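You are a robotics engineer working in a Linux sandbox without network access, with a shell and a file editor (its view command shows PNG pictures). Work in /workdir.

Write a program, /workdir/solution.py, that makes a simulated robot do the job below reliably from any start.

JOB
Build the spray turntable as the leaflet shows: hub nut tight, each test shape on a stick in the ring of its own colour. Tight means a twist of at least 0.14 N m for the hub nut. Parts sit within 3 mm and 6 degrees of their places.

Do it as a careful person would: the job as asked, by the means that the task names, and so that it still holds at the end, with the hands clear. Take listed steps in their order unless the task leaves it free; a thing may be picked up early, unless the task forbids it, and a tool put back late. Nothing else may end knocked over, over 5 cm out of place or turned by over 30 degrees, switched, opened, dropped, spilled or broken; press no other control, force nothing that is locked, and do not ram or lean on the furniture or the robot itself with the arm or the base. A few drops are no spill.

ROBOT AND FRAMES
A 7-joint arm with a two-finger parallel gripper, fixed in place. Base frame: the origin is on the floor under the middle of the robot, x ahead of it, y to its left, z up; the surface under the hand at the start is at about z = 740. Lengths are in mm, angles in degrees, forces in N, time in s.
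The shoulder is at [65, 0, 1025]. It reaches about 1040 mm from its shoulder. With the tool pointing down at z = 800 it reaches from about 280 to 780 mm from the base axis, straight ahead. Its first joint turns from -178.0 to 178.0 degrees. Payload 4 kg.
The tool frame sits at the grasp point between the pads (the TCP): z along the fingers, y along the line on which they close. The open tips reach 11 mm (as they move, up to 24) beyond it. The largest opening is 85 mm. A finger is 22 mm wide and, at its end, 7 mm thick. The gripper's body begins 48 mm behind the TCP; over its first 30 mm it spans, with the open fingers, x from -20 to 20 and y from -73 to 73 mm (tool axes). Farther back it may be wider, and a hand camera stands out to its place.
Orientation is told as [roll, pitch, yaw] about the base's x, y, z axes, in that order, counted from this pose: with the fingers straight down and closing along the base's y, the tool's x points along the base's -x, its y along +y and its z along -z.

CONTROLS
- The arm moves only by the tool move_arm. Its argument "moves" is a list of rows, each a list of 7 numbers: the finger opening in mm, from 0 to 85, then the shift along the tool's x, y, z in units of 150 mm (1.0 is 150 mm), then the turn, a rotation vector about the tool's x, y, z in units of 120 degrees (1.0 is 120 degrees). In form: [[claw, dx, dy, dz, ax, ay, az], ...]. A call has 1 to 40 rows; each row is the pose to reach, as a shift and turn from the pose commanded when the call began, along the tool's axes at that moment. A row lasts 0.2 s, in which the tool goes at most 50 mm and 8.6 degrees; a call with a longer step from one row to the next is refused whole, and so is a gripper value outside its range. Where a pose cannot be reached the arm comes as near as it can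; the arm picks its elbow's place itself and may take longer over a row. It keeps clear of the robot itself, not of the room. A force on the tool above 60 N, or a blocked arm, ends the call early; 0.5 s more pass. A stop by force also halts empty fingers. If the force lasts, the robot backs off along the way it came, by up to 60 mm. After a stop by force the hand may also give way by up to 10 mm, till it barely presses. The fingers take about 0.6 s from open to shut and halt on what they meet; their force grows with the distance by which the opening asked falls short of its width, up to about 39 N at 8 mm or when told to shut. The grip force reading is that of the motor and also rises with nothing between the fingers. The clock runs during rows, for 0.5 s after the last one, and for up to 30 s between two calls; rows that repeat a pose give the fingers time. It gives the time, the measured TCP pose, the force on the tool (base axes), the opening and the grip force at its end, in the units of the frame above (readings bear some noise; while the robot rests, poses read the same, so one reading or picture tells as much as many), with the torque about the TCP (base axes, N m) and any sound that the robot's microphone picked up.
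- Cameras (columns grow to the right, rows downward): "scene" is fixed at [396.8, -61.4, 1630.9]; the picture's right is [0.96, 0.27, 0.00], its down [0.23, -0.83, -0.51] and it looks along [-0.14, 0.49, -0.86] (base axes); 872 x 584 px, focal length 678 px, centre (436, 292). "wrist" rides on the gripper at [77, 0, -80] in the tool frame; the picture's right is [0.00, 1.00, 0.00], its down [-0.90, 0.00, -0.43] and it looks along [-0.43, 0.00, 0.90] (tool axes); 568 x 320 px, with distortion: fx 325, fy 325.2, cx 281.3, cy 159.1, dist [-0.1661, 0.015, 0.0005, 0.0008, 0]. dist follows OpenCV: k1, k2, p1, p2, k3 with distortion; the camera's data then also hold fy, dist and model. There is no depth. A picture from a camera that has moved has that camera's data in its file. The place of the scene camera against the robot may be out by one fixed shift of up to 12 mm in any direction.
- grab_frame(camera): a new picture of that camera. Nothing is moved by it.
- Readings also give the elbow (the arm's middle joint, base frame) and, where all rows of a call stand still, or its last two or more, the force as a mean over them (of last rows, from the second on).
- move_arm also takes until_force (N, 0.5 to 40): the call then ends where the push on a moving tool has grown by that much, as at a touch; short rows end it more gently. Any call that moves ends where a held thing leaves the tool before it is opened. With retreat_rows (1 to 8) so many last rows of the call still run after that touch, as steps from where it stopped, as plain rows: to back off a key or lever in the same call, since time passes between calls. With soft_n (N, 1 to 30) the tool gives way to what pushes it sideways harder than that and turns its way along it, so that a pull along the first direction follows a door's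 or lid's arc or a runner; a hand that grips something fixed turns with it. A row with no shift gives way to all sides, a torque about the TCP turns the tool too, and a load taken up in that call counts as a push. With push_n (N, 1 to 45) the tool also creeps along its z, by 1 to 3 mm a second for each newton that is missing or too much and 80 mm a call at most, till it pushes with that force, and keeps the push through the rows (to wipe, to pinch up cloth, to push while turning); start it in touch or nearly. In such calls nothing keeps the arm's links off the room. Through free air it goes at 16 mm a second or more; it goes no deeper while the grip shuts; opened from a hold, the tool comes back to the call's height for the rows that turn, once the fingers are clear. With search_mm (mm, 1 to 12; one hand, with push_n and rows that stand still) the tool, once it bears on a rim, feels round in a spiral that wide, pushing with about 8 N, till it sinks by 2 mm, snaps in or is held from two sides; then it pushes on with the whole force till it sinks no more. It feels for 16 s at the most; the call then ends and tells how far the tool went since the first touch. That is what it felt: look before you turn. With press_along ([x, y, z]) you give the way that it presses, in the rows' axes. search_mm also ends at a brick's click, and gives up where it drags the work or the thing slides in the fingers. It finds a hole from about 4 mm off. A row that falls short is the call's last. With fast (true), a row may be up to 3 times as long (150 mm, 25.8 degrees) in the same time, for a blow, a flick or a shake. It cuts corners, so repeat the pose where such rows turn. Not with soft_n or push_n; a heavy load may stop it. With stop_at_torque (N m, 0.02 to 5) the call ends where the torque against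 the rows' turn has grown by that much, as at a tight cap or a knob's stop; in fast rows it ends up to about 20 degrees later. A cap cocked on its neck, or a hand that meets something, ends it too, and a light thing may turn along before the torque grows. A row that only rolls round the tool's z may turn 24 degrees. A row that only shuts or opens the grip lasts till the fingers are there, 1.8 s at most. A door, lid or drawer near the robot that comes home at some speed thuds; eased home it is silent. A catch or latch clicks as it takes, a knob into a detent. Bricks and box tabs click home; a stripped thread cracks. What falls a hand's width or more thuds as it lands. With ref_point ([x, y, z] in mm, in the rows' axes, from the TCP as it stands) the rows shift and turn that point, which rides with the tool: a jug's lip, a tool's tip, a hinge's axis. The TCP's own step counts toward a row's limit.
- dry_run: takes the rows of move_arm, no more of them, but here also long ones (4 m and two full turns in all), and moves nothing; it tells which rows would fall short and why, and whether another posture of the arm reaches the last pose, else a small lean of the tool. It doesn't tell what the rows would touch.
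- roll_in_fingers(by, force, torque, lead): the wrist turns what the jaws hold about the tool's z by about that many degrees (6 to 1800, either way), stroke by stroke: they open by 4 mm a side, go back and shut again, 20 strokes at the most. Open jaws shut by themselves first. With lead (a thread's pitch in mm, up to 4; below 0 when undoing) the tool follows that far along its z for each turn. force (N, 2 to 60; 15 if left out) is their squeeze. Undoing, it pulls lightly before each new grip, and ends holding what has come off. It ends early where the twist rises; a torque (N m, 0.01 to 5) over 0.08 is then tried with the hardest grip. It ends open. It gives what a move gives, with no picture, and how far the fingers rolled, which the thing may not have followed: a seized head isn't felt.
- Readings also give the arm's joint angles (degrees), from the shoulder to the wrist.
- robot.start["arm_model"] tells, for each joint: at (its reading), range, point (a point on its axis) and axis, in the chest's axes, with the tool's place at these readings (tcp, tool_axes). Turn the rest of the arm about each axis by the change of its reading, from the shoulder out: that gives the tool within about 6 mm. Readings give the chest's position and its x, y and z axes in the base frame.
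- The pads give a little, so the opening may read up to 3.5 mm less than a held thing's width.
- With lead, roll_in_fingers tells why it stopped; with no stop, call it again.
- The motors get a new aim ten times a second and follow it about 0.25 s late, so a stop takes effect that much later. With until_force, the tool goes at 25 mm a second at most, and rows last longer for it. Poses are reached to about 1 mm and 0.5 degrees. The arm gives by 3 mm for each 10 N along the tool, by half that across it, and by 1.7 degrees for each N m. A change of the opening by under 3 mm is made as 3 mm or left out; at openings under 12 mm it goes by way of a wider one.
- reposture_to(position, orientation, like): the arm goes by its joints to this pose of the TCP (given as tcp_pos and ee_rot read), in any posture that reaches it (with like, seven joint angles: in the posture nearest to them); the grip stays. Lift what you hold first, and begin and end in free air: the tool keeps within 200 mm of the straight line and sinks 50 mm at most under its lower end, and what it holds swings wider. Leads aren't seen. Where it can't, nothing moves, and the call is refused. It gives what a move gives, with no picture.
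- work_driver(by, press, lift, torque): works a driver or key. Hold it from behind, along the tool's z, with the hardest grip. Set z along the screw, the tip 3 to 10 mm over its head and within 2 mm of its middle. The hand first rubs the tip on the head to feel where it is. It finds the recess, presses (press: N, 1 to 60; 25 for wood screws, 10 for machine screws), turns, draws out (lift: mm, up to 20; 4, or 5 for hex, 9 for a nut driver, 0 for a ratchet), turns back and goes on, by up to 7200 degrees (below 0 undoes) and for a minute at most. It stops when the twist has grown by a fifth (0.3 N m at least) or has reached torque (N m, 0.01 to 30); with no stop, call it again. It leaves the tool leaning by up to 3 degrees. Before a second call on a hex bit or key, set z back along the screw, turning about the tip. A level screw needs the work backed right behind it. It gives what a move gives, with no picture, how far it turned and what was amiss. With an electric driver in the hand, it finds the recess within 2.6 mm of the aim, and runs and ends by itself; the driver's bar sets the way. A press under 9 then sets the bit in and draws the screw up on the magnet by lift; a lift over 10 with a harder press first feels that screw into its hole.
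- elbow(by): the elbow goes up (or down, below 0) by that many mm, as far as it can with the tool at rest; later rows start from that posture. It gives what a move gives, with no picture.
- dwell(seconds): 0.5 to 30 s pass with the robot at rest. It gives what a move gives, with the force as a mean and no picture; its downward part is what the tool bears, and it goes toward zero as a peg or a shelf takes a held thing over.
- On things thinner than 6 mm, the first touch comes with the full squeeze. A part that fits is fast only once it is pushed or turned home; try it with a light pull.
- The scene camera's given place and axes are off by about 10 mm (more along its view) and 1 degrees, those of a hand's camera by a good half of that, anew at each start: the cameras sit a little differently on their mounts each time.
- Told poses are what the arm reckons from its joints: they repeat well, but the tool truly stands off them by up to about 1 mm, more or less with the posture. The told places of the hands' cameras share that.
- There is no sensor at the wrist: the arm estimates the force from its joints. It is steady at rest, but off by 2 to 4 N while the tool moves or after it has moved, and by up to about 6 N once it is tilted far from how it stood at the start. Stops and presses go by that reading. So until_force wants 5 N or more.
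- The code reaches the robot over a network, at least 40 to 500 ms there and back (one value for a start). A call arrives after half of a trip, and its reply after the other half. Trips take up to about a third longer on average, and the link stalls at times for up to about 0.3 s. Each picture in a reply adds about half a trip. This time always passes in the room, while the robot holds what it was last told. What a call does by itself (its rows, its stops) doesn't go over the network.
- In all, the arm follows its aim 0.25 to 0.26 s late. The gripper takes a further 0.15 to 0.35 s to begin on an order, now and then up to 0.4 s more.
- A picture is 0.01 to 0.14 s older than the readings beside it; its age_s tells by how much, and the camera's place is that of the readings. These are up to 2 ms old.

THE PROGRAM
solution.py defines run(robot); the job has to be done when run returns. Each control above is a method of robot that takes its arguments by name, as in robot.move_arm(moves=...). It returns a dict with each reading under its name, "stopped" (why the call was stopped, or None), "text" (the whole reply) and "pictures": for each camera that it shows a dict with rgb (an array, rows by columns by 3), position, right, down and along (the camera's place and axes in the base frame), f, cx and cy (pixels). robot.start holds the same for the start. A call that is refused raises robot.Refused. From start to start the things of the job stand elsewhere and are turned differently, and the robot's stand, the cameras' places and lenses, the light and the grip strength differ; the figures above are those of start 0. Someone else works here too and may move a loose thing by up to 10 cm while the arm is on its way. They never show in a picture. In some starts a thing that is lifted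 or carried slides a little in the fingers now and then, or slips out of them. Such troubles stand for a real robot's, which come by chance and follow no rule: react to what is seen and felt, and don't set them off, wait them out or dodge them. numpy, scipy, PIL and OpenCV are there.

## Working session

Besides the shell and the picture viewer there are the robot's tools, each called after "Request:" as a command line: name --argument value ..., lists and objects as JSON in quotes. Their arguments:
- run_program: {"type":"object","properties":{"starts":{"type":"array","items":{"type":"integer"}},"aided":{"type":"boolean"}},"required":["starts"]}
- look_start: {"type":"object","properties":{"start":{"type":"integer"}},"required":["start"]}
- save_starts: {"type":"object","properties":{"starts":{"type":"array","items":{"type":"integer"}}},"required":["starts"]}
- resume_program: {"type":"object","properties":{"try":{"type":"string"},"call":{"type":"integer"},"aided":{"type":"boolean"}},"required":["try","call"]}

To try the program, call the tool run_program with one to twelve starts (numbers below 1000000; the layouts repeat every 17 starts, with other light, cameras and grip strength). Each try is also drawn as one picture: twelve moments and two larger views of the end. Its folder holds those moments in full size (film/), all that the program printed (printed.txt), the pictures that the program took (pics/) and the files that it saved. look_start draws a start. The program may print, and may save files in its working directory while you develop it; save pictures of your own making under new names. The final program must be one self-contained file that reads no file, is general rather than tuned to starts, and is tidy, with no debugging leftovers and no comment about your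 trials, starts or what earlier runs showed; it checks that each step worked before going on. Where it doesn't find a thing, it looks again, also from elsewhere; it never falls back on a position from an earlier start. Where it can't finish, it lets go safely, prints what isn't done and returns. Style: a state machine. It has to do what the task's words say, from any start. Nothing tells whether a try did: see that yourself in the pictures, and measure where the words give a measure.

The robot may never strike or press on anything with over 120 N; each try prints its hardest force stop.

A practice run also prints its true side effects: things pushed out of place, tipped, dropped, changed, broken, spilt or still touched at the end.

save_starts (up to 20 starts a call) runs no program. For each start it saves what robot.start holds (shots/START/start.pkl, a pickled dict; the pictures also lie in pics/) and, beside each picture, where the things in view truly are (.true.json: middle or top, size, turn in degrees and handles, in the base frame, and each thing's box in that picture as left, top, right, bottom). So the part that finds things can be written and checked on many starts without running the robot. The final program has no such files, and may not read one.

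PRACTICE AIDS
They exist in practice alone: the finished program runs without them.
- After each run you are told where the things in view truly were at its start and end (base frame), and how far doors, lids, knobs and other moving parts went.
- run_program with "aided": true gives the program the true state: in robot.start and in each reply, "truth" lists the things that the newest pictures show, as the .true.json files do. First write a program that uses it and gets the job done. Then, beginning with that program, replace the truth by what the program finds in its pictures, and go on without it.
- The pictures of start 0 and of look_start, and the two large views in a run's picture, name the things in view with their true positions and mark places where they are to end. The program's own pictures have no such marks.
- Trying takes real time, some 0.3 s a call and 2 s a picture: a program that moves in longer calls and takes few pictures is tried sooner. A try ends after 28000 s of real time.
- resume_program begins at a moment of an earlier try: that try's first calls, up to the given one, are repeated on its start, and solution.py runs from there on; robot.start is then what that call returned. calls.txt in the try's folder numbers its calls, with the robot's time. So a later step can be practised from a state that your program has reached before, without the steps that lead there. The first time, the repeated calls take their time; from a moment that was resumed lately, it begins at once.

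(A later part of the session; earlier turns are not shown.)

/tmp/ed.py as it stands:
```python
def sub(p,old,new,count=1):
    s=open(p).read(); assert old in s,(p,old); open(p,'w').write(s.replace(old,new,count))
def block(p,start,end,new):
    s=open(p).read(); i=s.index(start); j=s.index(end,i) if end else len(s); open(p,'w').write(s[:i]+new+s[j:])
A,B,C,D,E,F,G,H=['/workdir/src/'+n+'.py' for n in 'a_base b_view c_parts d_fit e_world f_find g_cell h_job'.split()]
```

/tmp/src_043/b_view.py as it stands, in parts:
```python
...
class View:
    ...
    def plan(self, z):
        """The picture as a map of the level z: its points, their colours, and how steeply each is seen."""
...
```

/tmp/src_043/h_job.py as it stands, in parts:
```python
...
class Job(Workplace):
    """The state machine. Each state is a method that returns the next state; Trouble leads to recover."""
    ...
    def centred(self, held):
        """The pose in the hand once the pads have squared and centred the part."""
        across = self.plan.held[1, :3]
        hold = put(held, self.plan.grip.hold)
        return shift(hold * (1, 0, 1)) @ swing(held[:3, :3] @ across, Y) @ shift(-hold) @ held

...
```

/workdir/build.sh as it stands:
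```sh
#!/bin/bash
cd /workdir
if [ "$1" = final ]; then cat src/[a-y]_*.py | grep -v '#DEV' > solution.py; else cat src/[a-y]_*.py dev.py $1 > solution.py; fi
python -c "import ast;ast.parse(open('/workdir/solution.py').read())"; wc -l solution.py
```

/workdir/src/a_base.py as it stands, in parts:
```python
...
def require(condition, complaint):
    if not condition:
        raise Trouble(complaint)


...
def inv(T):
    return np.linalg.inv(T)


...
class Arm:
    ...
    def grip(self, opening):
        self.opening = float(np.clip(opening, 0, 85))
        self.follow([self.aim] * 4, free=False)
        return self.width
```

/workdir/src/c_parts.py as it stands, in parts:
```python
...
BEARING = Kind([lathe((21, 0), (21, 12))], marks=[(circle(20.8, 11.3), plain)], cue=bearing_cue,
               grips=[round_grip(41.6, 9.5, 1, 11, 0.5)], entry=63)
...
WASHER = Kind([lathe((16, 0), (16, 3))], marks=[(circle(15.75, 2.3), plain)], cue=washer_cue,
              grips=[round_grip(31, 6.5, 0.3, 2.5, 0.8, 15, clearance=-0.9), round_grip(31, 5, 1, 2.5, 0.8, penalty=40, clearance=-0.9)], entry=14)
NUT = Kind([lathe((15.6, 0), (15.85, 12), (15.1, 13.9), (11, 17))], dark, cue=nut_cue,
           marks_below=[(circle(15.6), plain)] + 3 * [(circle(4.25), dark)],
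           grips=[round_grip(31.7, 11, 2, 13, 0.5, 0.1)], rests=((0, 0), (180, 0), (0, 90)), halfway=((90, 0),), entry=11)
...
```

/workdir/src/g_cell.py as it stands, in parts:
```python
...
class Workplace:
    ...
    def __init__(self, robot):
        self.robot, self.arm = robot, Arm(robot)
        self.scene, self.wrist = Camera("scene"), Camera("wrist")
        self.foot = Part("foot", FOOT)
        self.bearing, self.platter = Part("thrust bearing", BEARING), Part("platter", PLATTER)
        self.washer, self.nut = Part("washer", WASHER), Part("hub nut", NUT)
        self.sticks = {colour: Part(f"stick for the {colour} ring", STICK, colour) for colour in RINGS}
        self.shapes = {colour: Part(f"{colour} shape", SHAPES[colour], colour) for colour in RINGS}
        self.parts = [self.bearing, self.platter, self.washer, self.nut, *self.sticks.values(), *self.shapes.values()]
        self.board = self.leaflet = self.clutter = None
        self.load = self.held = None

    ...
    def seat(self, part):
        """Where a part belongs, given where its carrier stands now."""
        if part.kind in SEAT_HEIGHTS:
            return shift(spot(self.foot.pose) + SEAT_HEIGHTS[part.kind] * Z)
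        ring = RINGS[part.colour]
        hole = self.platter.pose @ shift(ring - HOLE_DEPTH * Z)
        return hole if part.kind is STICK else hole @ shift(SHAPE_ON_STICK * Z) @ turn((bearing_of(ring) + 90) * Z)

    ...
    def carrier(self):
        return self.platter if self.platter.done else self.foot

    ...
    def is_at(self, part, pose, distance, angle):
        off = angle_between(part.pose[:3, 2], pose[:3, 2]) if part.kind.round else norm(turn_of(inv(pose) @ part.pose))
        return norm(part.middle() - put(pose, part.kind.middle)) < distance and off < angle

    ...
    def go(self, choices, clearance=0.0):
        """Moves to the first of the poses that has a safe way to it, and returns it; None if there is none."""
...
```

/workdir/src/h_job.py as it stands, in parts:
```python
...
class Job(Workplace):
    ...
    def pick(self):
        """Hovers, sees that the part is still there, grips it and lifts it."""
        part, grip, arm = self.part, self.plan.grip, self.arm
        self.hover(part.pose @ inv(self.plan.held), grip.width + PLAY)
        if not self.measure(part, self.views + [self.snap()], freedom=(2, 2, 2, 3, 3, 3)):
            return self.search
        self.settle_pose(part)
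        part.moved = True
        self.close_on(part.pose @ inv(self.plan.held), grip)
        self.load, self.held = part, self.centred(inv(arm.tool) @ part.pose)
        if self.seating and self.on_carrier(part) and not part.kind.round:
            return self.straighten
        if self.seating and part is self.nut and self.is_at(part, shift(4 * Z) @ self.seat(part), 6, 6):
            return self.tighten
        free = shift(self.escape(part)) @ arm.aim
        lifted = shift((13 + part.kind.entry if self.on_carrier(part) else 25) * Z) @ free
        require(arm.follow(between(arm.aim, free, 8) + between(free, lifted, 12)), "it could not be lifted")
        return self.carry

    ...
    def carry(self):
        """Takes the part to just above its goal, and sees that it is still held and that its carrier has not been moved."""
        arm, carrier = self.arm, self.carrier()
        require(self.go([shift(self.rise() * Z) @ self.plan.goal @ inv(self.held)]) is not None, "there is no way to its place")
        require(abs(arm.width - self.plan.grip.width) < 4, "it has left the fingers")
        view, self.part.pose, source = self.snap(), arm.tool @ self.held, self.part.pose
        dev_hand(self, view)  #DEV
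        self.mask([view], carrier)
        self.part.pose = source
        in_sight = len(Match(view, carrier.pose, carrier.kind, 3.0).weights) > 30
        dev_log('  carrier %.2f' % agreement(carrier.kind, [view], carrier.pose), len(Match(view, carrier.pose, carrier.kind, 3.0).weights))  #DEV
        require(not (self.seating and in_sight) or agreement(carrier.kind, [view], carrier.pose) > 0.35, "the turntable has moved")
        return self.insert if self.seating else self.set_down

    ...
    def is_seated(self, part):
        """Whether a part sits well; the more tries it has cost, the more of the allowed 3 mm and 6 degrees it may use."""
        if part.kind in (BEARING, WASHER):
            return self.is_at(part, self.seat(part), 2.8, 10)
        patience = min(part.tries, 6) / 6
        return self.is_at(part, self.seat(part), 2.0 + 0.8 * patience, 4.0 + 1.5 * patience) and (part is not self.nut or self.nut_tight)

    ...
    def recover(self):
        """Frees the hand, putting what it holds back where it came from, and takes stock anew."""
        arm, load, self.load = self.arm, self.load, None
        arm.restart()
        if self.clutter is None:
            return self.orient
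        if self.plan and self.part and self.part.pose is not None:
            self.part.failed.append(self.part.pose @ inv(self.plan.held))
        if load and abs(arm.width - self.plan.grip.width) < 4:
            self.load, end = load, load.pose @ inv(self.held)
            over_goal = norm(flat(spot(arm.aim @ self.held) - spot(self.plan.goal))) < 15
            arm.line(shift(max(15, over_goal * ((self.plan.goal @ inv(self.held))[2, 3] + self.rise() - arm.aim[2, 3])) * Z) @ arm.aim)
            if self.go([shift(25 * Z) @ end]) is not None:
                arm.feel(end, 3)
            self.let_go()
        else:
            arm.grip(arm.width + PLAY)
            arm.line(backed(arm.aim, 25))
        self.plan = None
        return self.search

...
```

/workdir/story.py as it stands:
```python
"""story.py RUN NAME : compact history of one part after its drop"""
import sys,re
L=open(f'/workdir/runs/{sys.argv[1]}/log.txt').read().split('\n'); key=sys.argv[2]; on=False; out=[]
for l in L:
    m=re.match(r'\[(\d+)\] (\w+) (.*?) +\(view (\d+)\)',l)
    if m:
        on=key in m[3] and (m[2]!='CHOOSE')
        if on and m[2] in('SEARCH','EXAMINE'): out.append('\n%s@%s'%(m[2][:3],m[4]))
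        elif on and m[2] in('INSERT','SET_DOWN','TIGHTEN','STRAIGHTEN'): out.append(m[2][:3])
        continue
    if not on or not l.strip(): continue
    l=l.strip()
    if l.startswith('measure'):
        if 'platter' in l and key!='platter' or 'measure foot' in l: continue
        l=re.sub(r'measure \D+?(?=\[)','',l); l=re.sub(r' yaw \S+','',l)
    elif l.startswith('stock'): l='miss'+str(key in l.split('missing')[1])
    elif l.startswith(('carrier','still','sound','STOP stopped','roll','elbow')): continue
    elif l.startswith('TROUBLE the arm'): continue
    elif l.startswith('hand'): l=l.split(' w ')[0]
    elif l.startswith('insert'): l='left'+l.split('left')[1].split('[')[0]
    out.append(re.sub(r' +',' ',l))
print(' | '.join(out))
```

```bash
cd /workdir && python - <<'E'
exec(open('/tmp/ed.py').read())
sub(H,'''        if part.kind in (BEARING, WASHER):
            return self.is_at(part, self.seat(part), 2.8, 10)
        patience = min(part.tries, 6) / 6
        return self.is_at(part, self.seat(part), 2.0 + 0.8 * patience, 4.0 + 1.5 * patience) and (part is not self.nut or self.nut_tight)''','''        if part.kind in (BEARING, WASHER, NUT):
            return self.is_at(part, self.seat(part), 2.8, 10) and (part is not self.nut or self.nut_tight)
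        patience = min(part.tries, 6) / 6
        return self.is_at(part, self.seat(part), 2.0 + 0.8 * patience, 4.0 + 1.5 * patience)''')
sub(H,'''        """Whether a part sits well; the more tries it has cost, the more of the allowed 3 mm and 6 degrees it may use."""''','''        """Whether a part sits well. The spindle holds the small parts level, better than their tilt can be seen;
        the more tries another part has cost, the more of the allowed 3 mm and 6 degrees it may use."""''')
sub(H,'''        arm, carrier = self.arm, self.carrier()
        require(self.go(''','''        arm, carrier, width = self.arm, self.carrier(), self.arm.width
        require(self.go(''')
E
python story.py 044_start48 "green shape" | cut -c1-900; echo; python story.py 044_start45 "yellow shape" | cut -c1-700; echo;  python story.py 044_start46 "yellow shape" | cut -c1-700; python story.py 044_start37 "hub nut" | cut -c1-700;
```

```text
EXA@79 | [314.4 532.9 819.4] tilt 2.1 0.81 0.85 0.82 err [ 0.4 -0.1 -0.6] tilt 2 | [594.4 247. 756.2] tilt 53.6 0.84 0.86 0.84 err [ 0.4 1. -0.8] tilt 53 | plan stage [ 80.1 546.9 746. ] tilt 0 w 35.36955667640879 lean 20 > 34 hold [-0. -1.2 1.8] | [594.3 247. 756.1] tilt 54.0 0.88 0.82 0.83 0.79 err [ 0.3 1. -0.9] tilt 53 | width 34.8 | TROUBLE there is no way to its place | 
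SEA@86 | missFalse | 
EXA@98 | [314.3 532.9 819.4] tilt 1.9 0.84 0.87 0.78 err [ 0.3 -0.1 -0.6] tilt 2 | [595.2 245.8 755.9] tilt 54.1 0.92 0.91 0.84 err [ 0.2 0.8 -1.1] tilt 53 | plan stage [ 80. 546.9 746. ] tilt 0 w 35.4091704205576 lean 20 > 34 hold [0. 1.4 2. ] | [595. 245.7 755.8] tilt 54.2 0.93 0.88 0.85 0.90 err [ 0. 0.7 -1.2] tilt 53 | width 35.2 | hand sag -0.3 ag 0.43>0.82 | SET | 
EXA@106 | [314.3 533.1 819.5] tilt 2.4 0.80 0.87 0.79 err [ 0.3 0.1 -0.5] tilt 2 | [ 81.8 545. 762.5] tilt 1.8 0.70 0.94 0.96 err [-0.2 0. -0.5] tilt 0 | plan seat w 34 lean 0 > 2 hold [-0. 0. -0.] | [ 81.7 545. 762.5] tilt 1.9 0.70 0.94 0.95 0.72 err [-0.3 -0. -0.5] tilt 0 | width 34.0 | hand sag 0.6 ag 0.47>0.82 | INS | left 0.0  | [312.7 533.5 863.4] tilt 1.8 0.76 0.92 0.55 err [ 0.7 0.5 -0.6] tilt 2 | seat green shape True [ 0.2 0.2 -0.5] [ 1.4 -1.7 1.3] | 
EXA@150 | [312.8 533.8 863.4] tilt 1.1 0.66 0.92 0.64 err [ 0.8 0.8 -0.6] tilt 2


EXA@117 | [460.2 310.2 818.6] tilt 1.9 0.77 0.81 0.81 err [0.2 0.2 0.6] tilt 2 | [401. 219.2 763.6] tilt 0.9 0.95 0.94 0.95 err [-0. 0.2 0.6] tilt 0 | plan seat w 34 lean 0 > 2 hold [-0. -0. 0.] | [401. 219.1 763.5] tilt 1.2 0.95 0.94 0.92 0.90 err [-0. 0.1 0.5] tilt 0 | width 34.0 | hand sag -0.7 ag 0.45>0.85 | INS | left 0.0  | STR | [457.9 312.8 862.3] tilt 3.9 0.97 0.67 0.97 err [-0.1 -0.2 0.3] tilt 4 | seat yellow shape False [-1. 1.5 1.2] [ 0.9 -1.3 -0.4] | [546.9 305.8 864.1] tilt 1.8 0.80 0.84 0.97 err [-0.1 -0.2 0.1] tilt 2 | seat green shape True [0.5 0.1 0.2] [ 0.7 -0.4 1. ] | [552.9 393.4 861.5] tilt 3.2 0.72 0.80 0.73 err [-0.1 0.4 -0.5] tilt 2 | seat blue shape True [0.7 0.3 0.
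EXA@128 | [458. 313.1 862.6] tilt 4.2 0.83 0.73 0.89 err [-0. 0.1 0.6] tilt 4 | plan seat w 34 lean 3 > 3 hold [-0. 0. 0.] | [458. 313.3 862.7] tilt 4.5 0.81 0.70 0.89 0.72 err [-0. 0.3 0.7] tilt 4 | width 34.0 | STR | [458.2 313. 862.3] tilt 5.4 0.96 0.65 0.97 err [ 0.2 -0. 0.3] tilt 5 | seat yellow shape True [-1.2 1.5 1. ] [ 0.7 -3. -0.5] | [547.2 305.9 863.9] tilt 1.9 0.81 0.81 0.98 err [ 0.2 -0.1 -0.1] tilt 2 | seat green shape True [ 0.3 -0.1 0.1] [ 0.6 -0.5 0.8] | [553. 393.7 861.5] tilt 3.2 0.75 0.83 0.76 err [-0. -0.3 -0.5] tilt 2 | seat blue shape True [0.5 0.2 0.3] [ 2.4 -0.3 -0.4] | [465.1 399. 859.8] tilt 3.5 0.95 0.81 0.79 err [ 0.1 -0. -0.2] tilt 2 | seat red shape True [0.2 0
EXA@138 | [458.3 313.5 862.9] tilt 5.6 0.74 0.71 0.87 err [0.3 0.5 0.9] tilt 5 | plan seat w 34 lean 1 > 3 hold [-0. 0. -0.] | [458.2 313.5 862.8] tilt 5.8 0.74 0.70 0.88 0.75 err [0.2 0.5 0.8] tilt 5 | width 34.0 | STR | [458.3 312.9 862.4] tilt 6.0 0.95 0.67 0.97 err [ 0.3 -0.1 0.4] tilt 6 | seat yellow shape False [-1.4 1.8 1.1] [ 0.6 -3.6 -0.7] | [547.3 306.3 864.2] tilt 1.8 0.78 0.82 0.97 err [ 0.3 -0.7 0.2] tilt 2 | seat green shape True [0.1 0.3 0.3] [ 0.6 -0.6 1. ] | [552.7 393.9 861.6] tilt 3.0 0.70 0.78 0.73 err [ 0.7 -0.1 -0.4] tilt 2 | seat blue shape True [0.3 0.4 0.3] [ 2.1 -0.2 -0.4] | [464.9 398.9 860. ] tilt 3.9 0.94 0.78 0.81 err [-0.1 -0.1 0. ] tilt 2 | seat red shape True
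EXA@145 | [458. 312.9 862.9] tilt 6.5 0.83 0.71 0.91 err [ 0. -0.1 0.9] tilt 6 | plan seat w 34 lean 2 > 3 hold [-0. 0. -0.] | [458.1 313. 862.8] tilt 6.5 0.81 0.70 0.91 0.68 err [0.1 0. 0.8] tilt 6 | width 34.0 | STR | [458.8 313.2 862.3] tilt 5.3 0.96 0.67 0.97 err [-0.2 0.2 0.3] tilt 5 | seat yellow shape True [-0.7 1.7 0.9] [ 0.6 -2.9 0.2] | [547. 306.3 864.1] tilt 1.6 0.79 0.80 0.96 err [0. 0.3 0.1] tilt 2 | seat green shape True [-0. 0.1 0.3] [ 0.8 -0.8 1. ] | [552.6 394.1 861.8] tilt 2.8 0.73 0.78 0.73 err [-0.4 0.1 -0.2] tilt 2 | seat blue shape True [0.2 0.4 0.6] [ 1.9 -0.4 -0.5] | [464.8 399.2 860. ] tilt 4.0 0.95 0.76 0.77 err [-0.2 0.2 -0. ] tilt 2 | seat red shape True [-0.1 0.2
EXA@155 | [458.8 313.4 862.5] tilt 5.3 0.76 0.71 0.88 err [-0.2 0.4 0.5] tilt 5 | plan seat w 34 lean 1 > 3 hold [ 0. -0. 0.] | [458.8 313.4 862.5] tilt 5.5 0.77 0.70 0.86 0.76 err [-0.2 0.4 0.5] tilt 5 | width 34.0 | STR | [459. 312. 862.5] tilt 3.3 0.96 0.67 0.97 err [ 0. -0. 0.5] tilt 3 | seat yellow shape True [-0.4 1.2 1.3] [ 1.2 -0.7 -0.3] | [547.1 306.3 864.2] tilt 1.8 0.78 0.80 0.96 err [ 0.1 -0.7 0.2] tilt 2 | seat green shape True [0.2 0.5 0.4] [ 0.6 -0.5 1. ] | [552.2 394. 861.7] tilt 3.5 0.70 0.79 0.70 err [ 0.2 0. -0.3] tilt 2 | seat blue shape True [0.2 0.7 0.1] [ 2.8 0.2 -0.4] | [464.6 398.9 860. ] tilt 4.0 0.94 0.79 0.78 err [-0.4 -0.1 -0. ] tilt 2 | seat red shape True [0.2 


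EXA@134 | [561.3 259.1 817.7] tilt 1.8 0.83 0.76 0.78 err [-0.7 0.1 0.7] tilt 2 | [713.7 176.5 763.4] tilt 1.1 0.89 0.77 0.95 err [-0.3 0.5 0.4] tilt 0 | plan seat w 34 lean 0 > 2 hold [ 0. -0. 0.] | [713.6 176.4 763.2] tilt 1.0 0.89 0.77 0.95 0.93 err [-0.4 0.4 0.2] tilt 0 | width 34.0 | hand sag -0.6 ag 0.49>0.81 | INS | left 0.0  | STR | [557.8 266.7 861.9] tilt 10.0 0.97 0.58 0.96 err [-0.2 0.7 -0.1] tilt 10 | seat yellow shape False [-2.5 6.9 1.1] [-2.6 -7.6 -0.1] | [648.1 257.5 863.4] tilt 2.2 0.56 0.79 0.70 err [ 0.1 0.5 -0.6] tilt 2 | seat green shape True [0.2 0.7 0.2] [ 4.3 0.3 -0.2] | [650.9 344.8 861.4] tilt 2.9 0.70 0.81 0.95 err [-0.1 -0.2 -0.6] tilt 2 | seat blue shape True [0
EXA@152 | [555.3 269.3 861.3] tilt 13.6 0.82 0.63 0.91 err [ 0.3 0.3 -0.7] tilt 14 | plan seat w 34 lean 9 > 3 hold [ 0. -0. 0.] | [555.4 269.3 861.3] tilt 13.6 0.83 0.60 0.92 0.70 err [ 0.4 0.3 -0.7] tilt 14 | width 34.0 | STR | [559.6 261.6 862.2] tilt 5.7 0.96 0.63 0.95 err [-0.4 0.6 0.2] tilt 6 | seat yellow shape False [-1.1 1.8 1. ] [-1. -3.5 -0.3] | [648.2 258.2 863.6] tilt 1.9 0.54 0.73 0.68 err [ 0.2 1.2 -0.4] tilt 2 | seat green shape True [-0.1 0.7 0. ] [ 4. 0.3 -0.4] | [650.5 345.3 861.6] tilt 2.9 0.68 0.78 0.94 err [-0.5 0.3 -0.4] tilt 2 | seat blue shape True [-0.2 0.2 0.4] [ 2.3 -0.3 1. ] | [562.9 347.9 859.7] tilt 4.3 0.89 0.82 0.94 err [-0.1 -0.1 -0.3] tilt 2 | seat red shap
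EXA@159 | [559.6 261.3 862.2] tilt 5.9 0.79 0.67 0.93 err [-0.4 0.3 0.2] tilt 6 | [648.5 257.6 862.8] tilt 2.1 0.74 0.90 0.83 err [ 0.5 0.6 -1.2] tilt 2 | seat green shape True [ 0. 0.5 -0. ] [ 4.1 -0.2 -0.4] | [650.7 345.1 861. ] tilt 4.0 0.84 0.74 0.82 err [-0.3 0.1 -1. ] tilt 2 | seat blue shape True [-0.1 0.3 0.4] [ 3.4 0.1 -0.6] | [563. 347.8 859.1] tilt 5.0 0.96 0.80 0.74 err [-0. -0.2 -0.9] tilt 2 | seat red shape True [-0.2 0.7 0.7] [ 2.9 -0. -0.5] | [559.5 261.2 861.5] tilt 5.5 0.80 0.95 0.68 err [-0.5 0.2 -0.5] tilt 6 | seat yellow shape False [-1.3 1.7 1. ] [-0.3 -3.4 -0.4] | 
EXA@165 | [559.5 261.3 861.8] tilt 5.9 0.81 0.63 0.92 err [-0.5 0.3 -0.2] tilt 6 | plan seat w 34 lean 1 > 3 hold [ 0. -0. -0.] | [559.5 261.4 861.8] tilt 5.9 0.82 0.61 0.91 0.71 err [-0.5 0.4 -0.2] tilt 6 | width 34.0 | STR | [560. 261.8 862.2] tilt 6.6 0.95 0.64 0.95 err [-0. -0.2 0.2] tilt 6 | seat yellow shape False [-0.8 2.3 1.3] [-0.7 -4.4 -0.2] | [648.3 258.1 863.3] tilt 1.9 0.53 0.75 0.68 err [ 0.3 0.1 -0.7] tilt 2 | seat green shape True [-0.1 0.8 -0. ] [ 4. 0.4 -0.4] | [650.5 345.2 861.4] tilt 2.8 0.69 0.78 0.95 err [-0.5 0.2 -0.6] tilt 2 | seat blue shape True [-0.1 0.3 0.3] [ 2.1 -0.2 0.7] | [562.8 347.7 859.5] tilt 3.8 0.87 0.82 0.94 err [-0.2 -0.3 -0.5] tilt 2 | seat red shape 
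EXA@172 | [559.8 261.8 862.1] tilt 6.7 0.81 0.67 0.94 err [-0.2 -0.2 0.1] tilt 6 | plan seat w 34 lean 2 > 3 hold [-0. -0. -0.] | [559.8 261.9 862. ] tilt 6.8 0.81 0.66 0.93 0.71 err [-0.2 -0.1 0. ] tilt 6 | width 34.0 | STR | [560.9 260.1 862.1] tilt 2.8 0.97 0.65 0.94 err [-0.1 0.1 0.1] tilt 3 | seat yellow shape True [0.1 0.7 1.3] [-1.1 -0.5 -0.3] | [648.5 258.3 863.3] tilt 2.1 0.55 0.67 0.70 err [ 0.5 0.3 -0.7] tilt 2 | seat green shape True [0. 0.9 0.1] [ 4.2 0.6 -0.3] | [650.5 345.4 861.4] tilt 2.8 0.69 0.73 0.95 err [-0.5 0.4 -0.6] tilt 2 | seat blue shape True [-0.1 0.4 0.4] [ 2.3 -0.3 0.8] | [562.8 347.7 859.6] tilt 3.8 0.89 0.84 0.95 err [-0.2 -0.3 -0.4] tilt 2 | seat red shape Tru

EXA@39 | [ 60. 774.1 755. ] tilt 0.8 0.84 0.96 0.96 err [0. 0.1 1. ] tilt 0 | plan stage [171.7 525.2 746. ] tilt 0 w 31.7 lean 10 > 10 hold [-0. 0. 0.] | [ 60.1 774.2 754.9] tilt 0.7 0.84 0.96 0.95 0.91 err [0.1 0.2 0.9] tilt 0 | width 32.0 | hand sag -0.2 ag 0.84>0.93 | SET | 
EXA@44 | [171.9 525.2 755. ] tilt 0.6 0.94 0.96 0.95 err [-0.1 0.2 1. ] tilt 0 | plan seat w 31.7 lean 0 > 0 hold [ 0. -0. 0.] | [172. 525.2 754.9] tilt 0.1 0.92 0.96 0.96 0.95 err [-0. 0.2 0.9] tilt 0 | width 32.0 | hand sag -0.4 ag 0.64>0.89 | INS | left 0.0  | TIG | [323.8 535.7 824.2] tilt 1.8 0.92 0.95 0.90 err [-0.2 -0.3 0.2] tilt 0 | seat hub nut True [-0.2 0.1 -0.3] [ 1.2 -1.4 -0.5]
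```

```bash
cd /workdir && python - <<'E'
exec(open('/tmp/ed.py').read())
sub(H,'''        arm, carrier, width = self.arm, self.carrier(), self.arm.width
''','''        arm, carrier = self.arm, self.carrier()
''')
sub(H,'''require(abs(arm.width - self.plan.grip.width) < 4, "it has left the fingers")''','''require(abs(arm.width - self.held_width) < 1.5, "it has slipped in the fingers")''')
sub(H,'''        self.load, self.held = part, self.centred(inv(arm.tool) @ part.pose)
''','''        self.load, self.held, self.held_width = part, self.centred(inv(arm.tool) @ part.pose), arm.width
''')
sub(G,"self.load = self.held = None","self.load = self.held = self.held_width = None")
sub(H,'''        if load and abs(arm.width - self.plan.grip.width) < 4:''','''        if load and abs(arm.width - self.held_width) < 6:''')
E
grep -n "MOST_TRIES\|due()" src/*.py; cat rs.py; cat src/f_find.py | sed -n 1,175p
```

```text
src/h_job.py:10:    MOST_TRIES = 16
src/h_job.py:145:        if self.due() is None:
src/h_job.py:147:        if self.due() is self.platter and not self.errands:
src/h_job.py:151:        self.part = self.due() if self.in_turn else self.errands.pop(0)
src/h_job.py:152:        if self.part.tries >= self.MOST_TRIES:
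"""rs.py RUN [CALL [extra.py]] : lists resumable states, or builds solution.py to resume at one"""
import sys,pickle,os,zlib
def stream(f):
    with open(f,'rb') as h:
        while True:
            try: yield pickle.load(h)
            except EOFError: return
S=list(stream(f'runs/{sys.argv[1]}/states.pkl'))
if len(sys.argv)==2:
    print(' '.join('%d:%s/%s'%(c,n[:3],pickle.loads(zlib.decompress(b))['part']) for c,n,b in S))
else:
    c,n,b=[s for s in S if s[0]==int(sys.argv[2])][-1]
    open('/tmp/resume.py','w').write('\n_RESUME=%r\n'%((n,b),)+(open(sys.argv[3]).read() if len(sys.argv)>3 else ''))
    os.system('./build.sh /tmp/resume.py')


# ---------------------------------------------------------------- finding things

def find_foot(view):
    """Where the dark foot stands on the brown board, or None."""
    cell = 5
    points = level_grid(np.eye(4), (-900, -900), (1300, 1300), BOARD_TOP + 6, cell)
    rgb, seen = view.sample(points)
    wood, light = brown(rgb) * seen, rgb.mean(-1)
    around = ring_mean(wood, 82, 125, cell)
    surround = ring_mean(wood * light, 82, 125, cell) / (around + 1e-3)
    darker = ramp(ring_mean(light, 15, 60, cell) / (surround + 1), 1.05, 0.88)
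    score = around * darker * ring_mean(seen * (1 - wood), 15, 60, cell) * (norm(points[..., :2]) < 950)
    if score.max() < 0.6:
        return None
    return points.reshape(-1, 3)[score.argmax()] - 6 * Z


def board_frame(views, foot):
    """The frame of the board that lies under the foot, with x to the right and y away from the robot."""
    def cover(frame):
        samples = [view.sample(level_grid(frame, -BOARD_HALF, BOARD_HALF, BOARD_TOP, 12)) for view in views]
        return sum(np.sum(seen * (brown(rgb) - 0.2)) for rgb, seen in samples)

    return max((shift(foot) @ turn((bearing_of(foot) - 90 + a) * Z) @ shift(-10 * Y) for a in range(-75, 76)), key=cover)


def remove_cast(view):
    """Sets the camera's gains so that the picture is grey in the main."""
    shades = np.log(view.raw.reshape(-1, 3) + 4.0)
    view.camera.gains = np.exp(-np.median(shades - shades.mean(1, keepdims=True), 0))
    view.refresh()


def learn_colours(view, board):
    """Sets the camera's gains so that the board has its standard colour."""
    rgb, seen = view.sample(level_grid(board, (-300, -160), (300, 150), BOARD_TOP, 6))
    view.camera.gains = view.camera.gains * BOARD_COLOUR / np.median(rgb[seen], 0)
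    view.refresh()


def sightings(cue, views, z, count, least=0.1):
    """The likeliest places at the level z by a cue, each turned the way that the thing seems to lie."""
    found = []
    for view in views:
        points, rgb, steep = view.plan(z)
        score, angle = cue(rgb)
        score, angle = np.float32(score * steep), np.broadcast_to(angle, score.shape)
        peaks = (score == cv2.dilate(score, np.ones((21, 21)))) & (score > least)
        found += zip(score[peaks], points[peaks], angle[peaks])
    places = []
    for _, point, angle in sorted(found, key=lambda f: -f[0]):
        if len(places) < count and all(norm(point - spot(T)) > 20 for T in places):
            places.append(shift(point) @ turn(angle * Z))
    return places


def rested(kind, T, place, level):
    """The part in the attitude T with its middle over a place and its lowest point on a level."""
    T = shift(flat(place - put(T, kind.middle))) @ T
    return shift((level - put(T, kind.points)[:, 2].min()) * Z) @ T


def resting_poses(kind, place, level):
    attitudes = [turn(yaw * Z) @ turn(pitch * Y) @ turn(roll * X) for roll, pitch in kind.rests
                 for yaw in ((0,) if kind.round and not pitch else (0, 180))]
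    return [rested(kind, place @ T, spot(place), level) for T in attitudes]


def views_on(views, point, count=4):
    """The views that show a point most steeply."""
    showing = [view for view in views if view.shows(view.pixels(point[None]))[0]]
    return sorted(showing or views, key=lambda view: -unit(spot(view.pose) - point)[2])[:count]


def settled(kind, T, surface):
    """The pose stood upright or laid flat on a surface, as far as that is all but the same."""
    normal, middle, axis = surface[:3, 2], put(T, kind.middle), T[:3, 2]
    for direction in (normal, -normal, axis - normal * (axis @ normal)):
        level = turn_about(middle, turn_of(swing(axis, direction))) @ T
        if norm(put(level, kind.points) - put(T, kind.points)).max() < 1.2:
            height = put(inv(surface) @ level, kind.points)[:, 2].min()
            return shift(-height * normal) @ level if abs(height) < 2.2 else level
    return T


def thin_wood(view):
    """How much each pixel looks like part of a thin rod of light wood, in full light or in shadow."""
    def disc(size):
        return cv2.getStructuringElement(cv2.MORPH_ELLIPSE, (size, size))

    def ridge(image, floor, height):
        return ramp(cv2.morphologyEx(np.maximum(image, floor), cv2.MORPH_TOPHAT, disc(19)), 0.1 * height, height)

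    rgb = view.smooth
    orange = rgb[..., 0] - rgb[..., 2]
    share = (rgb[..., 1] - rgb[..., 2]) / np.maximum(orange, 1) - 0.2 * ramp(rgb[..., 0], 215, 245)
    wood = np.maximum(ridge(orange, 40, 25), ridge(warmth(rgb), 0.35, 0.2) * ramp(rgb[..., 0], 30, 50))
    wood = wood * ramp(share, 0.2, 0.35) * ramp(share, 0.85, 0.75) * ramp(vividness(rgb), 0.65, 0.55)
    return cv2.morphologyEx(np.float32(wood), cv2.MORPH_OPEN, disc(3))


def rods(views, board, level):
    """First guesses for each of the likeliest sticks in any attitude above a level: lines along which all views show wood."""
    def woodiness(points):
        pixels = [view.pixels(points) for view in views]
        seen = [view.shows(p) for view, p in zip(views, pixels)]
        wood = [map_coordinates(image, [p[..., 1], p[..., 0]], order=0) for image, p in zip(images, pixels)]
        return sum(s * w for s, w in zip(seen, wood)) / (sum(seen) + 0.7)

    images = [thin_wood(view) for view in views]
    points = np.stack([level_grid(board, (-620, -200), (620, 340), level + z, 5) for z in (0, 6, 13, 21, 32)]).reshape(-1, 3)
    score = woodiness(points)
    ways = np.array([heading(a, lean) for lean in range(0, 91, 10) for a in np.linspace(0, 360, 1 + int(0.4 * lean), endpoint=False)])
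    lines = ways[:, None, None] * (np.arange(-24, 25, 6)[:, None] + np.linspace(-28, 28, 15))[..., None]
    for _ in range(12):
        seed = points[score.argmax()]
        tried = (points[norm(points - seed) < 9][:, None, None, None] + lines).reshape(-1, 15, 3)
        tried = tried[(tried[:, [0, -1], 2] > level - 4).all(1)]
        line = tried[woodiness(tried).mean(1).argmax()]
        for point in np.vstack([line[::2], seed]):
            score[norm(points - point) < 13] = 0
        yield [shift(a - 2 * unit(b - a)) @ swing(Z + 1e-6 * X, b - a) for a, b in (line[[0, -1]], line[[-1, 0]])] + [
            shift(flat(line[7]) + level * Z)]


def candidate(kind, views, starts):
    """How well the views bear out a part in or near one of these poses, and its pose there."""
    near = views_on(views, put(starts[0], kind.middle))
    T = best_fit(kind, near, starts, (8, 8, 8, 10, 10, 10))
    return agreement(kind, near, T) - 0.15 / len(near), T


def candidates(kind, views, board, level):
    """The same for the likeliest places on a level."""
    if kind is STICK:
        return [candidate(kind, views, starts) for starts in rods(views, board, level)]
    places = sightings(kind.cue, views, level + min(kind.points[:, 2].max(), 13), 4)
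    return [candidate(kind, views, resting_poses(kind, place, level)) for place in places]


def best_of(found, least=0.58, doubt=lambda T: 0):
    """The best of the poses that the views bear out, or None."""
    return max(((score - doubt(T), T) for score, T in found if score > least), key=lambda f: f[0], default=(0, None))[1]


def find_leaflet(views, board):
    """The frame of the leaflet's bottom edge behind the board, or None."""
    def bottom(x, y, grown):
        return (np.abs(x) < 210 + grown) & (y > -grown) & (y < 12)

    def cue(rgb):
        return patch_cue(np.log(np.clip(rgb.min(-1), 90, 220)), bottom, 222, bearing_of(board[:2, 0]) + np.arange(-12, 12.1, 1.5))

    places = sightings(cue, views_on(views, put(board, 210 * Y), 3), TABLE, 12, 0.15)
    return next((T for T in places if 180 < spot(inv(board) @ T)[1] < 400), None)


def leaflet_solids(frame, half_width):
    """A sheet that stands on the frame's x axis and leans back toward its y."""
    return [put(frame, box((-half_width, 0.57 * z, 0), (half_width, 0.57 * z + 200, z + 8))) for z in range(0, 270, 8)]


def find_clutter(views, board, known):
    """Points on top of whatever stands round the board: every place where no view shows the bare table."""
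    points = level_grid(board, (-900, -185), (900, 900), TABLE + 3, 3)
    bare = Relief(spot(board), known, margin=14).under(points.reshape(-1, 3)).reshape(points.shape[:2]) > TABLE
    for view in views:
        rgb, seen = view.sample(points)
        bare |= binary_opening(seen & (vividness(rgb) < 0.22) & (np.abs(rgb.mean(-1) - 125) < 55), np.ones((4, 4)))
    return points[binary_opening(~bare, np.ones((3, 3)))] + 75 * Z
```

```bash
cd /workdir && cat > /tmp/y.py <<'E'

def _choose(self):
    return self.finish
_choose.__name__ = 'choose'
Job.choose = _choose
E
./build.sh /tmp/y.py; python rs.py 044_start40
```

```text
1906 solution.py
31:cho/None 45:car/0 47:ins/0 61:cho/0 74:car/1 76:ins/1 90:cho/1 102:car/2 104:ins/2 118:cho/2 130:car/3 132:ins/3 166:cho/3 178:car/4 180:ins/4 196:cho/4 210:car/5 212:ins/5 228:cho/5 241:car/6 243:ins/6 258:cho/6 271:car/7 273:ins/7 288:cho/7 309:car/8 316:cho/8 337:car/8 345:cho/8 364:car/8 366:ins/8 381:cho/8 394:sea/9 422:cho/9 441:car/9 444:ins/9 458:cho/9 479:car/10 482:ins/10 497:cho/10 517:car/11 519:ins/11 535:sea/11 563:cho/11 579:cho/11 592:car/10 599:cho/10 609:sea/11 637:cho/11 657:car/10 659:ins/10 674:cho/10 689:cho/11 702:car/10 709:cho/10 722:car/11 729:cho/11 749:car/10 751:ins/10 766:cho/10 786:car/11 793:cho/11 814:car/11 821:cho/11 840:car/11 842:ins/11 858:cho/11
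```

Request:
run_program --starts '[38,28,19,21,29,3]' --aided true

```text
start 38: the program ran to its end; ended at 114 s after 37 calls; force stops 0; side effects: none; picture: runs/045_start38/film.png
truly, at the start (base frame, mm): thrust bearing middle [470.0, 644.0, 752.0], turned 109.0 degrees; platter middle [665.0, 723.0, 764.0], turned 88.0 degrees; washer middle [480.0, 585.0, 755.0], turned -90.0 degrees; holding stick middle [688.0, 163.0, 785.0], turned -90.0 degrees; test shape middle [627.0, -23.0, 763.0], turned 38.0 degrees; holding stick middle [688.0, 108.0, 785.0], turned -90.0 degrees; test shape middle [588.0, 81.0, 763.0], turned -174.0 degrees; holding stick middle [688.0, 53.0, 785.0], turned -90.0 degrees; test shape middle [629.0, 174.0, 763.0], turned -64.0 degrees; holding stick middle [688.0, -2.0, 785.0], turned -90.0 degrees; test shape middle [766.0, 78.0, 763.0], turned 26.0 degrees; hub nut middle [552.0, 485.0, 754.0], turned -110.0 degrees; ink middle [688.0, -145.0, 777.0], turned -90.0 degrees; thinner middle [693.0, -215.0, 777.0], turned -90.0 degrees; fixative middle [758.0, -180.0, 777.0], turned -90.0 degrees; folded white t-shirt middle [553.0, -359.0, 771.0], turned -89.0 degrees
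truly, at the end (base frame, mm): thrust bearing middle [470.0, 644.0, 752.0], turned 109.0 degrees; platter middle [665.0, 723.0, 764.0], turned 88.0 degrees; washer middle [480.0, 585.0, 755.0], turned -90.0 degrees; holding stick middle [688.0, 163.0, 785.0], turned -90.0 degrees; test shape middle [627.0, -23.0, 763.0], turned 38.0 degrees; holding stick middle [688.0, 108.0, 785.0], turned -90.0 degrees; test shape middle [588.0, 81.0, 763.0], turned -174.0 degrees; holding stick middle [688.0, 53.0, 785.0], turned -90.0 degrees; test shape middle [629.0, 174.0, 763.0], turned -64.0 degrees; holding stick middle [688.0, -2.0, 785.0], turned -90.0 degrees; test shape middle [766.0, 78.0, 763.0], turned 26.0 degrees; hub nut middle [552.0, 485.0, 754.0], turned -110.0 degrees; pad box middle [723.0, 855.0, 754.0], turned -2.0 degrees
Not done: thrust bearing, platter, washer, hub nut, stick for the green ring, stick for the blue ring, stick for the red ring, stick for the yellow ring, green shape, blue shape, red shape, yellow shape

start 28: the program ran to its end; ended at 119 s after 38 calls; force stops 0; side effects: none; picture: runs/045_start28/film.png
truly, at the start (base frame, mm): thrust bearing middle [319.0, 439.0, 751.0], turned 2.0 degrees; platter middle [535.0, 539.0, 764.0], turned -97.0 degrees; washer middle [380.0, 585.0, 755.0], turned -90.0 degrees; holding stick middle [588.0, 163.0, 785.0], turned -90.0 degrees; test shape middle [650.0, 199.0, 763.0], turned 33.0 degrees; holding stick middle [588.0, 108.0, 785.0], turned -90.0 degrees; test shape middle [401.0, 219.0, 763.0], turned 88.0 degrees; holding stick middle [588.0, 53.0, 785.0], turned -90.0 degrees; test shape middle [473.0, -67.0, 763.0], turned 67.0 degrees; holding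 stick middle [588.0, -2.0, 785.0], turned -90.0 degrees; test shape middle [424.0, 65.0, 763.0], turned -75.0 degrees; hub nut middle [364.0, 715.0, 754.0], turned 98.0 degrees; ink middle [588.0, -145.0, 777.0], turned -90.0 degrees; thinner middle [593.0, -215.0, 777.0], turned -90.0 degrees; fixative middle [658.0, -180.0, 777.0], turned -90.0 degrees; folded white t-shirt middle [453.0, -360.0, 771.0], turned -89.0 degrees
truly, at the end (base frame, mm): thrust bearing middle [319.0, 439.0, 751.0], turned 2.0 degrees; platter middle [535.0, 539.0, 764.0], turned -97.0 degrees; washer middle [380.0, 585.0, 755.0], turned -90.0 degrees; holding stick middle [588.0, 163.0, 785.0], turned -90.0 degrees; test shape middle [650.0, 199.0, 763.0], turned 33.0 degrees; holding stick middle [588.0, 108.0, 785.0], turned -90.0 degrees; holding stick middle [588.0, 53.0, 785.0], turned -90.0 degrees; test shape middle [473.0, -67.0, 763.0], turned 67.0 degrees; holding stick middle [588.0, -2.0, 785.0], turned -90.0 degrees; hub nut middle [364.0, 715.0, 754.0], turned 98.0 degrees; pad box middle [623.0, 855.0, 754.0], turned -2.0 degrees; polish tin middle [613.0, 935.0, 753.0], turned -90.0 degrees; turntable foot middle [508.0, 350.0, 786.0], turned -90.0 degrees
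Not done: thrust bearing, platter, washer, hub nut, stick for the green ring, stick for the blue ring, stick for the red ring, stick for the yellow ring, green shape, blue shape, red shape, yellow shape

start 19: the program ran to its end; ended at 108 s after 37 calls; force stops 0; side effects: none; picture: runs/045_start19/film.png
truly, at the start (base frame, mm): thrust bearing middle [491.0, 676.0, 752.0], turned -160.0 degrees; platter middle [702.0, 638.0, 764.0], turned -164.0 degrees; washer middle [480.0, 535.0, 755.0], turned -90.0 degrees; holding stick middle [688.0, 113.0, 785.0], turned -90.0 degrees; test shape middle [773.0, 32.0, 763.0], turned 60.0 degrees; holding stick middle [688.0, 58.0, 785.0], turned -90.0 degrees; test shape middle [540.0, 11.0, 763.0], turned 115.0 degrees; holding stick middle [688.0, 3.0, 785.0], turned -90.0 degrees; test shape middle [490.0, -91.0, 763.0], turned -46.0 degrees; holding stick middle [688.0, -52.0, 785.0], turned -90.0 degrees; test shape middle [632.0, -119.0, 763.0], turned -11.0 degrees; hub nut middle [419.0, 311.0, 754.0], turned -109.0 degrees; ink middle [688.0, -195.0, 777.0], turned -90.0 degrees; thinner middle [693.0, -265.0, 777.0], turned -90.0 degrees; folded white t-shirt middle [553.0, -409.0, 771.0], turned -89.0 degrees; folded white t-shirt middle [563.0, -405.0, 750.0], turned -91.0 degrees
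truly, at the end (base frame, mm): thrust bearing middle [491.0, 676.0, 752.0], turned -160.0 degrees; platter middle [702.0, 638.0, 764.0], turned -164.0 degrees; washer middle [480.0, 535.0, 755.0], turned -90.0 degrees; holding stick middle [688.0, 113.0, 785.0], turned -90.0 degrees; test shape middle [773.0, 32.0, 763.0], turned 60.0 degrees; holding stick middle [688.0, 58.0, 785.0], turned -90.0 degrees; test shape middle [540.0, 11.0, 763.0], turned 115.0 degrees; holding stick middle [688.0, 3.0, 785.0], turned -90.0 degrees; test shape middle [490.0, -91.0, 763.0], turned -46.0 degrees; holding stick middle [688.0, -52.0, 785.0], turned -90.0 degrees; test shape middle [632.0, -119.0, 763.0], turned -11.0 degrees; hub nut middle [419.0, 311.0, 754.0], turned -109.0 degrees; pad box middle [723.0, 805.0, 754.0], turned -2.0 degrees; polish tin middle [713.0, 885.0, 753.0], turned -90.0 degrees
Not done: thrust bearing, platter, washer, hub nut, stick for the green ring, stick for the blue ring, stick for the red ring, stick for the yellow ring, green shape, blue shape, red shape, yellow shape

start 21: the program ran to its end; ended at 104 s after 35 calls; force stops 0; side effects: none; picture: runs/045_start21/film.png
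truly, at the start (base frame, mm): thrust bearing middle [470.0, 644.0, 752.0], turned 109.0 degrees; platter middle [665.0, 723.0, 764.0], turned 88.0 degrees; washer middle [480.0, 585.0, 755.0], turned -90.0 degrees; holding stick middle [688.0, 163.0, 785.0], turned -90.0 degrees; test shape middle [627.0, -23.0, 763.0], turned 38.0 degrees; holding stick middle [688.0, 108.0, 785.0], turned -90.0 degrees; test shape middle [588.0, 81.0, 763.0], turned -174.0 degrees; holding stick middle [688.0, 53.0, 785.0], turned -90.0 degrees; test shape middle [629.0, 174.0, 763.0], turned -64.0 degrees; holding stick middle [688.0, -2.0, 785.0], turned -90.0 degrees; test shape middle [766.0, 78.0, 763.0], turned 26.0 degrees; hub nut middle [552.0, 485.0, 754.0], turned -110.0 degrees; ink middle [688.0, -145.0, 777.0], turned -90.0 degrees; thinner middle [693.0, -215.0, 777.0], turned -90.0 degrees; folded white t-shirt middle [553.0, -359.0, 771.0], turned -89.0 degrees; folded white t-shirt middle [563.0, -355.0, 750.0], turned -91.0 degrees
truly, at the end (base frame, mm): thrust bearing middle [470.0, 644.0, 752.0], turned 109.0 degrees; platter middle [665.0, 723.0, 764.0], turned 88.0 degrees; washer middle [480.0, 585.0, 755.0], turned -90.0 degrees; holding stick middle [688.0, 163.0, 785.0], turned -90.0 degrees; test shape middle [627.0, -23.0, 763.0], turned 38.0 degrees; holding stick middle [688.0, 108.0, 785.0], turned -90.0 degrees; test shape middle [588.0, 81.0, 763.0], turned -174.0 degrees; holding stick middle [688.0, 53.0, 785.0], turned -90.0 degrees; test shape middle [629.0, 174.0, 763.0], turned -64.0 degrees; holding stick middle [688.0, -2.0, 785.0], turned -90.0 degrees; test shape middle [766.0, 78.0, 763.0], turned 26.0 degrees; hub nut middle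 [552.0, 485.0, 754.0], turned -110.0 degrees; pad box middle [723.0, 855.0, 754.0], turned -2.0 degrees; turntable foot middle [608.0, 350.0, 786.0], turned -90.0 degrees
Not done: thrust bearing, platter, washer, hub nut, stick for the green ring, stick for the blue ring, stick for the red ring, stick for the yellow ring, green shape, blue shape, red shape, yellow shape

start 29: the program ran to its end; ended at 128 s after 37 calls; force stops 0; side effects: none; picture: runs/045_start29/film.png
truly, at the start (base frame, mm): thrust bearing middle [451.0, 692.0, 752.0], turned -6.0 degrees; platter middle [641.0, 539.0, 764.0], turned 21.0 degrees; washer middle [480.0, 535.0, 755.0], turned -90.0 degrees; holding stick middle [688.0, 113.0, 785.0], turned -90.0 degrees; test shape middle [542.0, -129.0, 757.0], turned -118.0 degrees; holding stick middle [688.0, 58.0, 785.0], turned -90.0 degrees; test shape middle [714.0, 176.0, 763.0], turned -29.0 degrees; holding stick middle [688.0, 3.0, 785.0], turned -90.0 degrees; test shape middle [576.0, 111.0, 763.0], turned 14.0 degrees; holding stick middle [688.0, -52.0, 785.0], turned -90.0 degrees; test shape middle [525.0, 37.0, 763.0], turned 138.0 degrees; hub nut middle [488.0, 372.0, 754.0], turned 91.0 degrees; ink middle [688.0, -195.0, 777.0], turned -90.0 degrees; thinner middle [693.0, -265.0, 777.0], turned -90.0 degrees; turntable board middle [598.0, 300.0, 750.0], turned -90.0 degrees; turntable foot middle [608.0, 300.0, 786.0], turned -90.0 degrees
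truly, at the end (base frame, mm): thrust bearing middle [451.0, 692.0, 752.0], turned -6.0 degrees; platter middle [641.0, 539.0, 764.0], turned 21.0 degrees; washer middle [480.0, 535.0, 755.0], turned -90.0 degrees; test shape middle [542.0, -129.0, 757.0], turned -118.0 degrees; test shape middle [576.0, 111.0, 763.0], turned 14.0 degrees; test shape middle [525.0, 37.0, 763.0], turned 138.0 degrees; hub nut middle [488.0, 372.0, 754.0], turned 91.0 degrees; pad box middle [723.0, 805.0, 754.0], turned -2.0 degrees; polish tin middle [713.0, 885.0, 753.0], turned -90.0 degrees
Not done: thrust bearing, platter, washer, hub nut, stick for the green ring, stick for the blue ring, stick for the red ring, stick for the yellow ring, green shape, blue shape, red shape, yellow shape

start 3: the program ran to its end; ended at 104 s after 35 calls; force stops 0; side effects: none; picture: runs/045_start3/film.png
truly, at the start (base frame, mm): thrust bearing middle [177.0, 499.0, 752.0], turned -136.0 degrees; platter middle [225.0, 690.0, 764.0], turned -137.0 degrees; washer middle [67.0, 612.0, 755.0], turned -45.0 degrees; holding stick middle [513.0, 460.0, 785.0], turned -45.0 degrees; test shape middle [427.0, 305.0, 763.0], turned -121.0 degrees; holding stick middle [552.0, 421.0, 785.0], turned -45.0 degrees; test shape middle [590.0, 195.0, 757.0], turned -16.0 degrees; holding stick middle [591.0, 382.0, 785.0], turned -45.0 degrees; test shape middle [612.0, 457.0, 763.0], turned -57.0 degrees; holding stick middle [630.0, 343.0, 785.0], turned -45.0 degrees; test shape middle [334.0, 359.0, 763.0], turned -117.0 degrees; hub nut middle [60.0, 774.0, 754.0], turned -84.0 degrees
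truly, at the end (base frame, mm): thrust bearing middle [177.0, 499.0, 752.0], turned -136.0 degrees; platter middle [225.0, 690.0, 764.0], turned -137.0 degrees; washer middle [67.0, 612.0, 755.0], turned -45.0 degrees; holding stick middle [513.0, 460.0, 785.0], turned -45.0 degrees; test shape middle [427.0, 305.0, 763.0], turned -121.0 degrees; holding stick middle [552.0, 421.0, 785.0], turned -45.0 degrees; test shape middle [590.0, 195.0, 757.0], turned -16.0 degrees; holding stick middle [591.0, 382.0, 785.0], turned -45.0 degrees; test shape middle [612.0, 457.0, 763.0], turned -57.0 degrees; holding stick middle [630.0, 343.0, 785.0], turned -45.0 degrees; test shape middle [334.0, 359.0, 763.0], turned -117.0 degrees; hub nut middle [60.0, 774.0, 754.0], turned -84.0 degrees; pad box middle [48.0, 974.0, 754.0], turned 43.0 degrees; polish tin middle [-16.0, 1024.0, 753.0], turned -45.0 degrees
Not done: thrust bearing, platter, washer, hub nut, stick for the green ring, stick for the blue ring, stick for the red ring, stick for the yellow ring, green shape, blue shape, red shape, yellow shape
```

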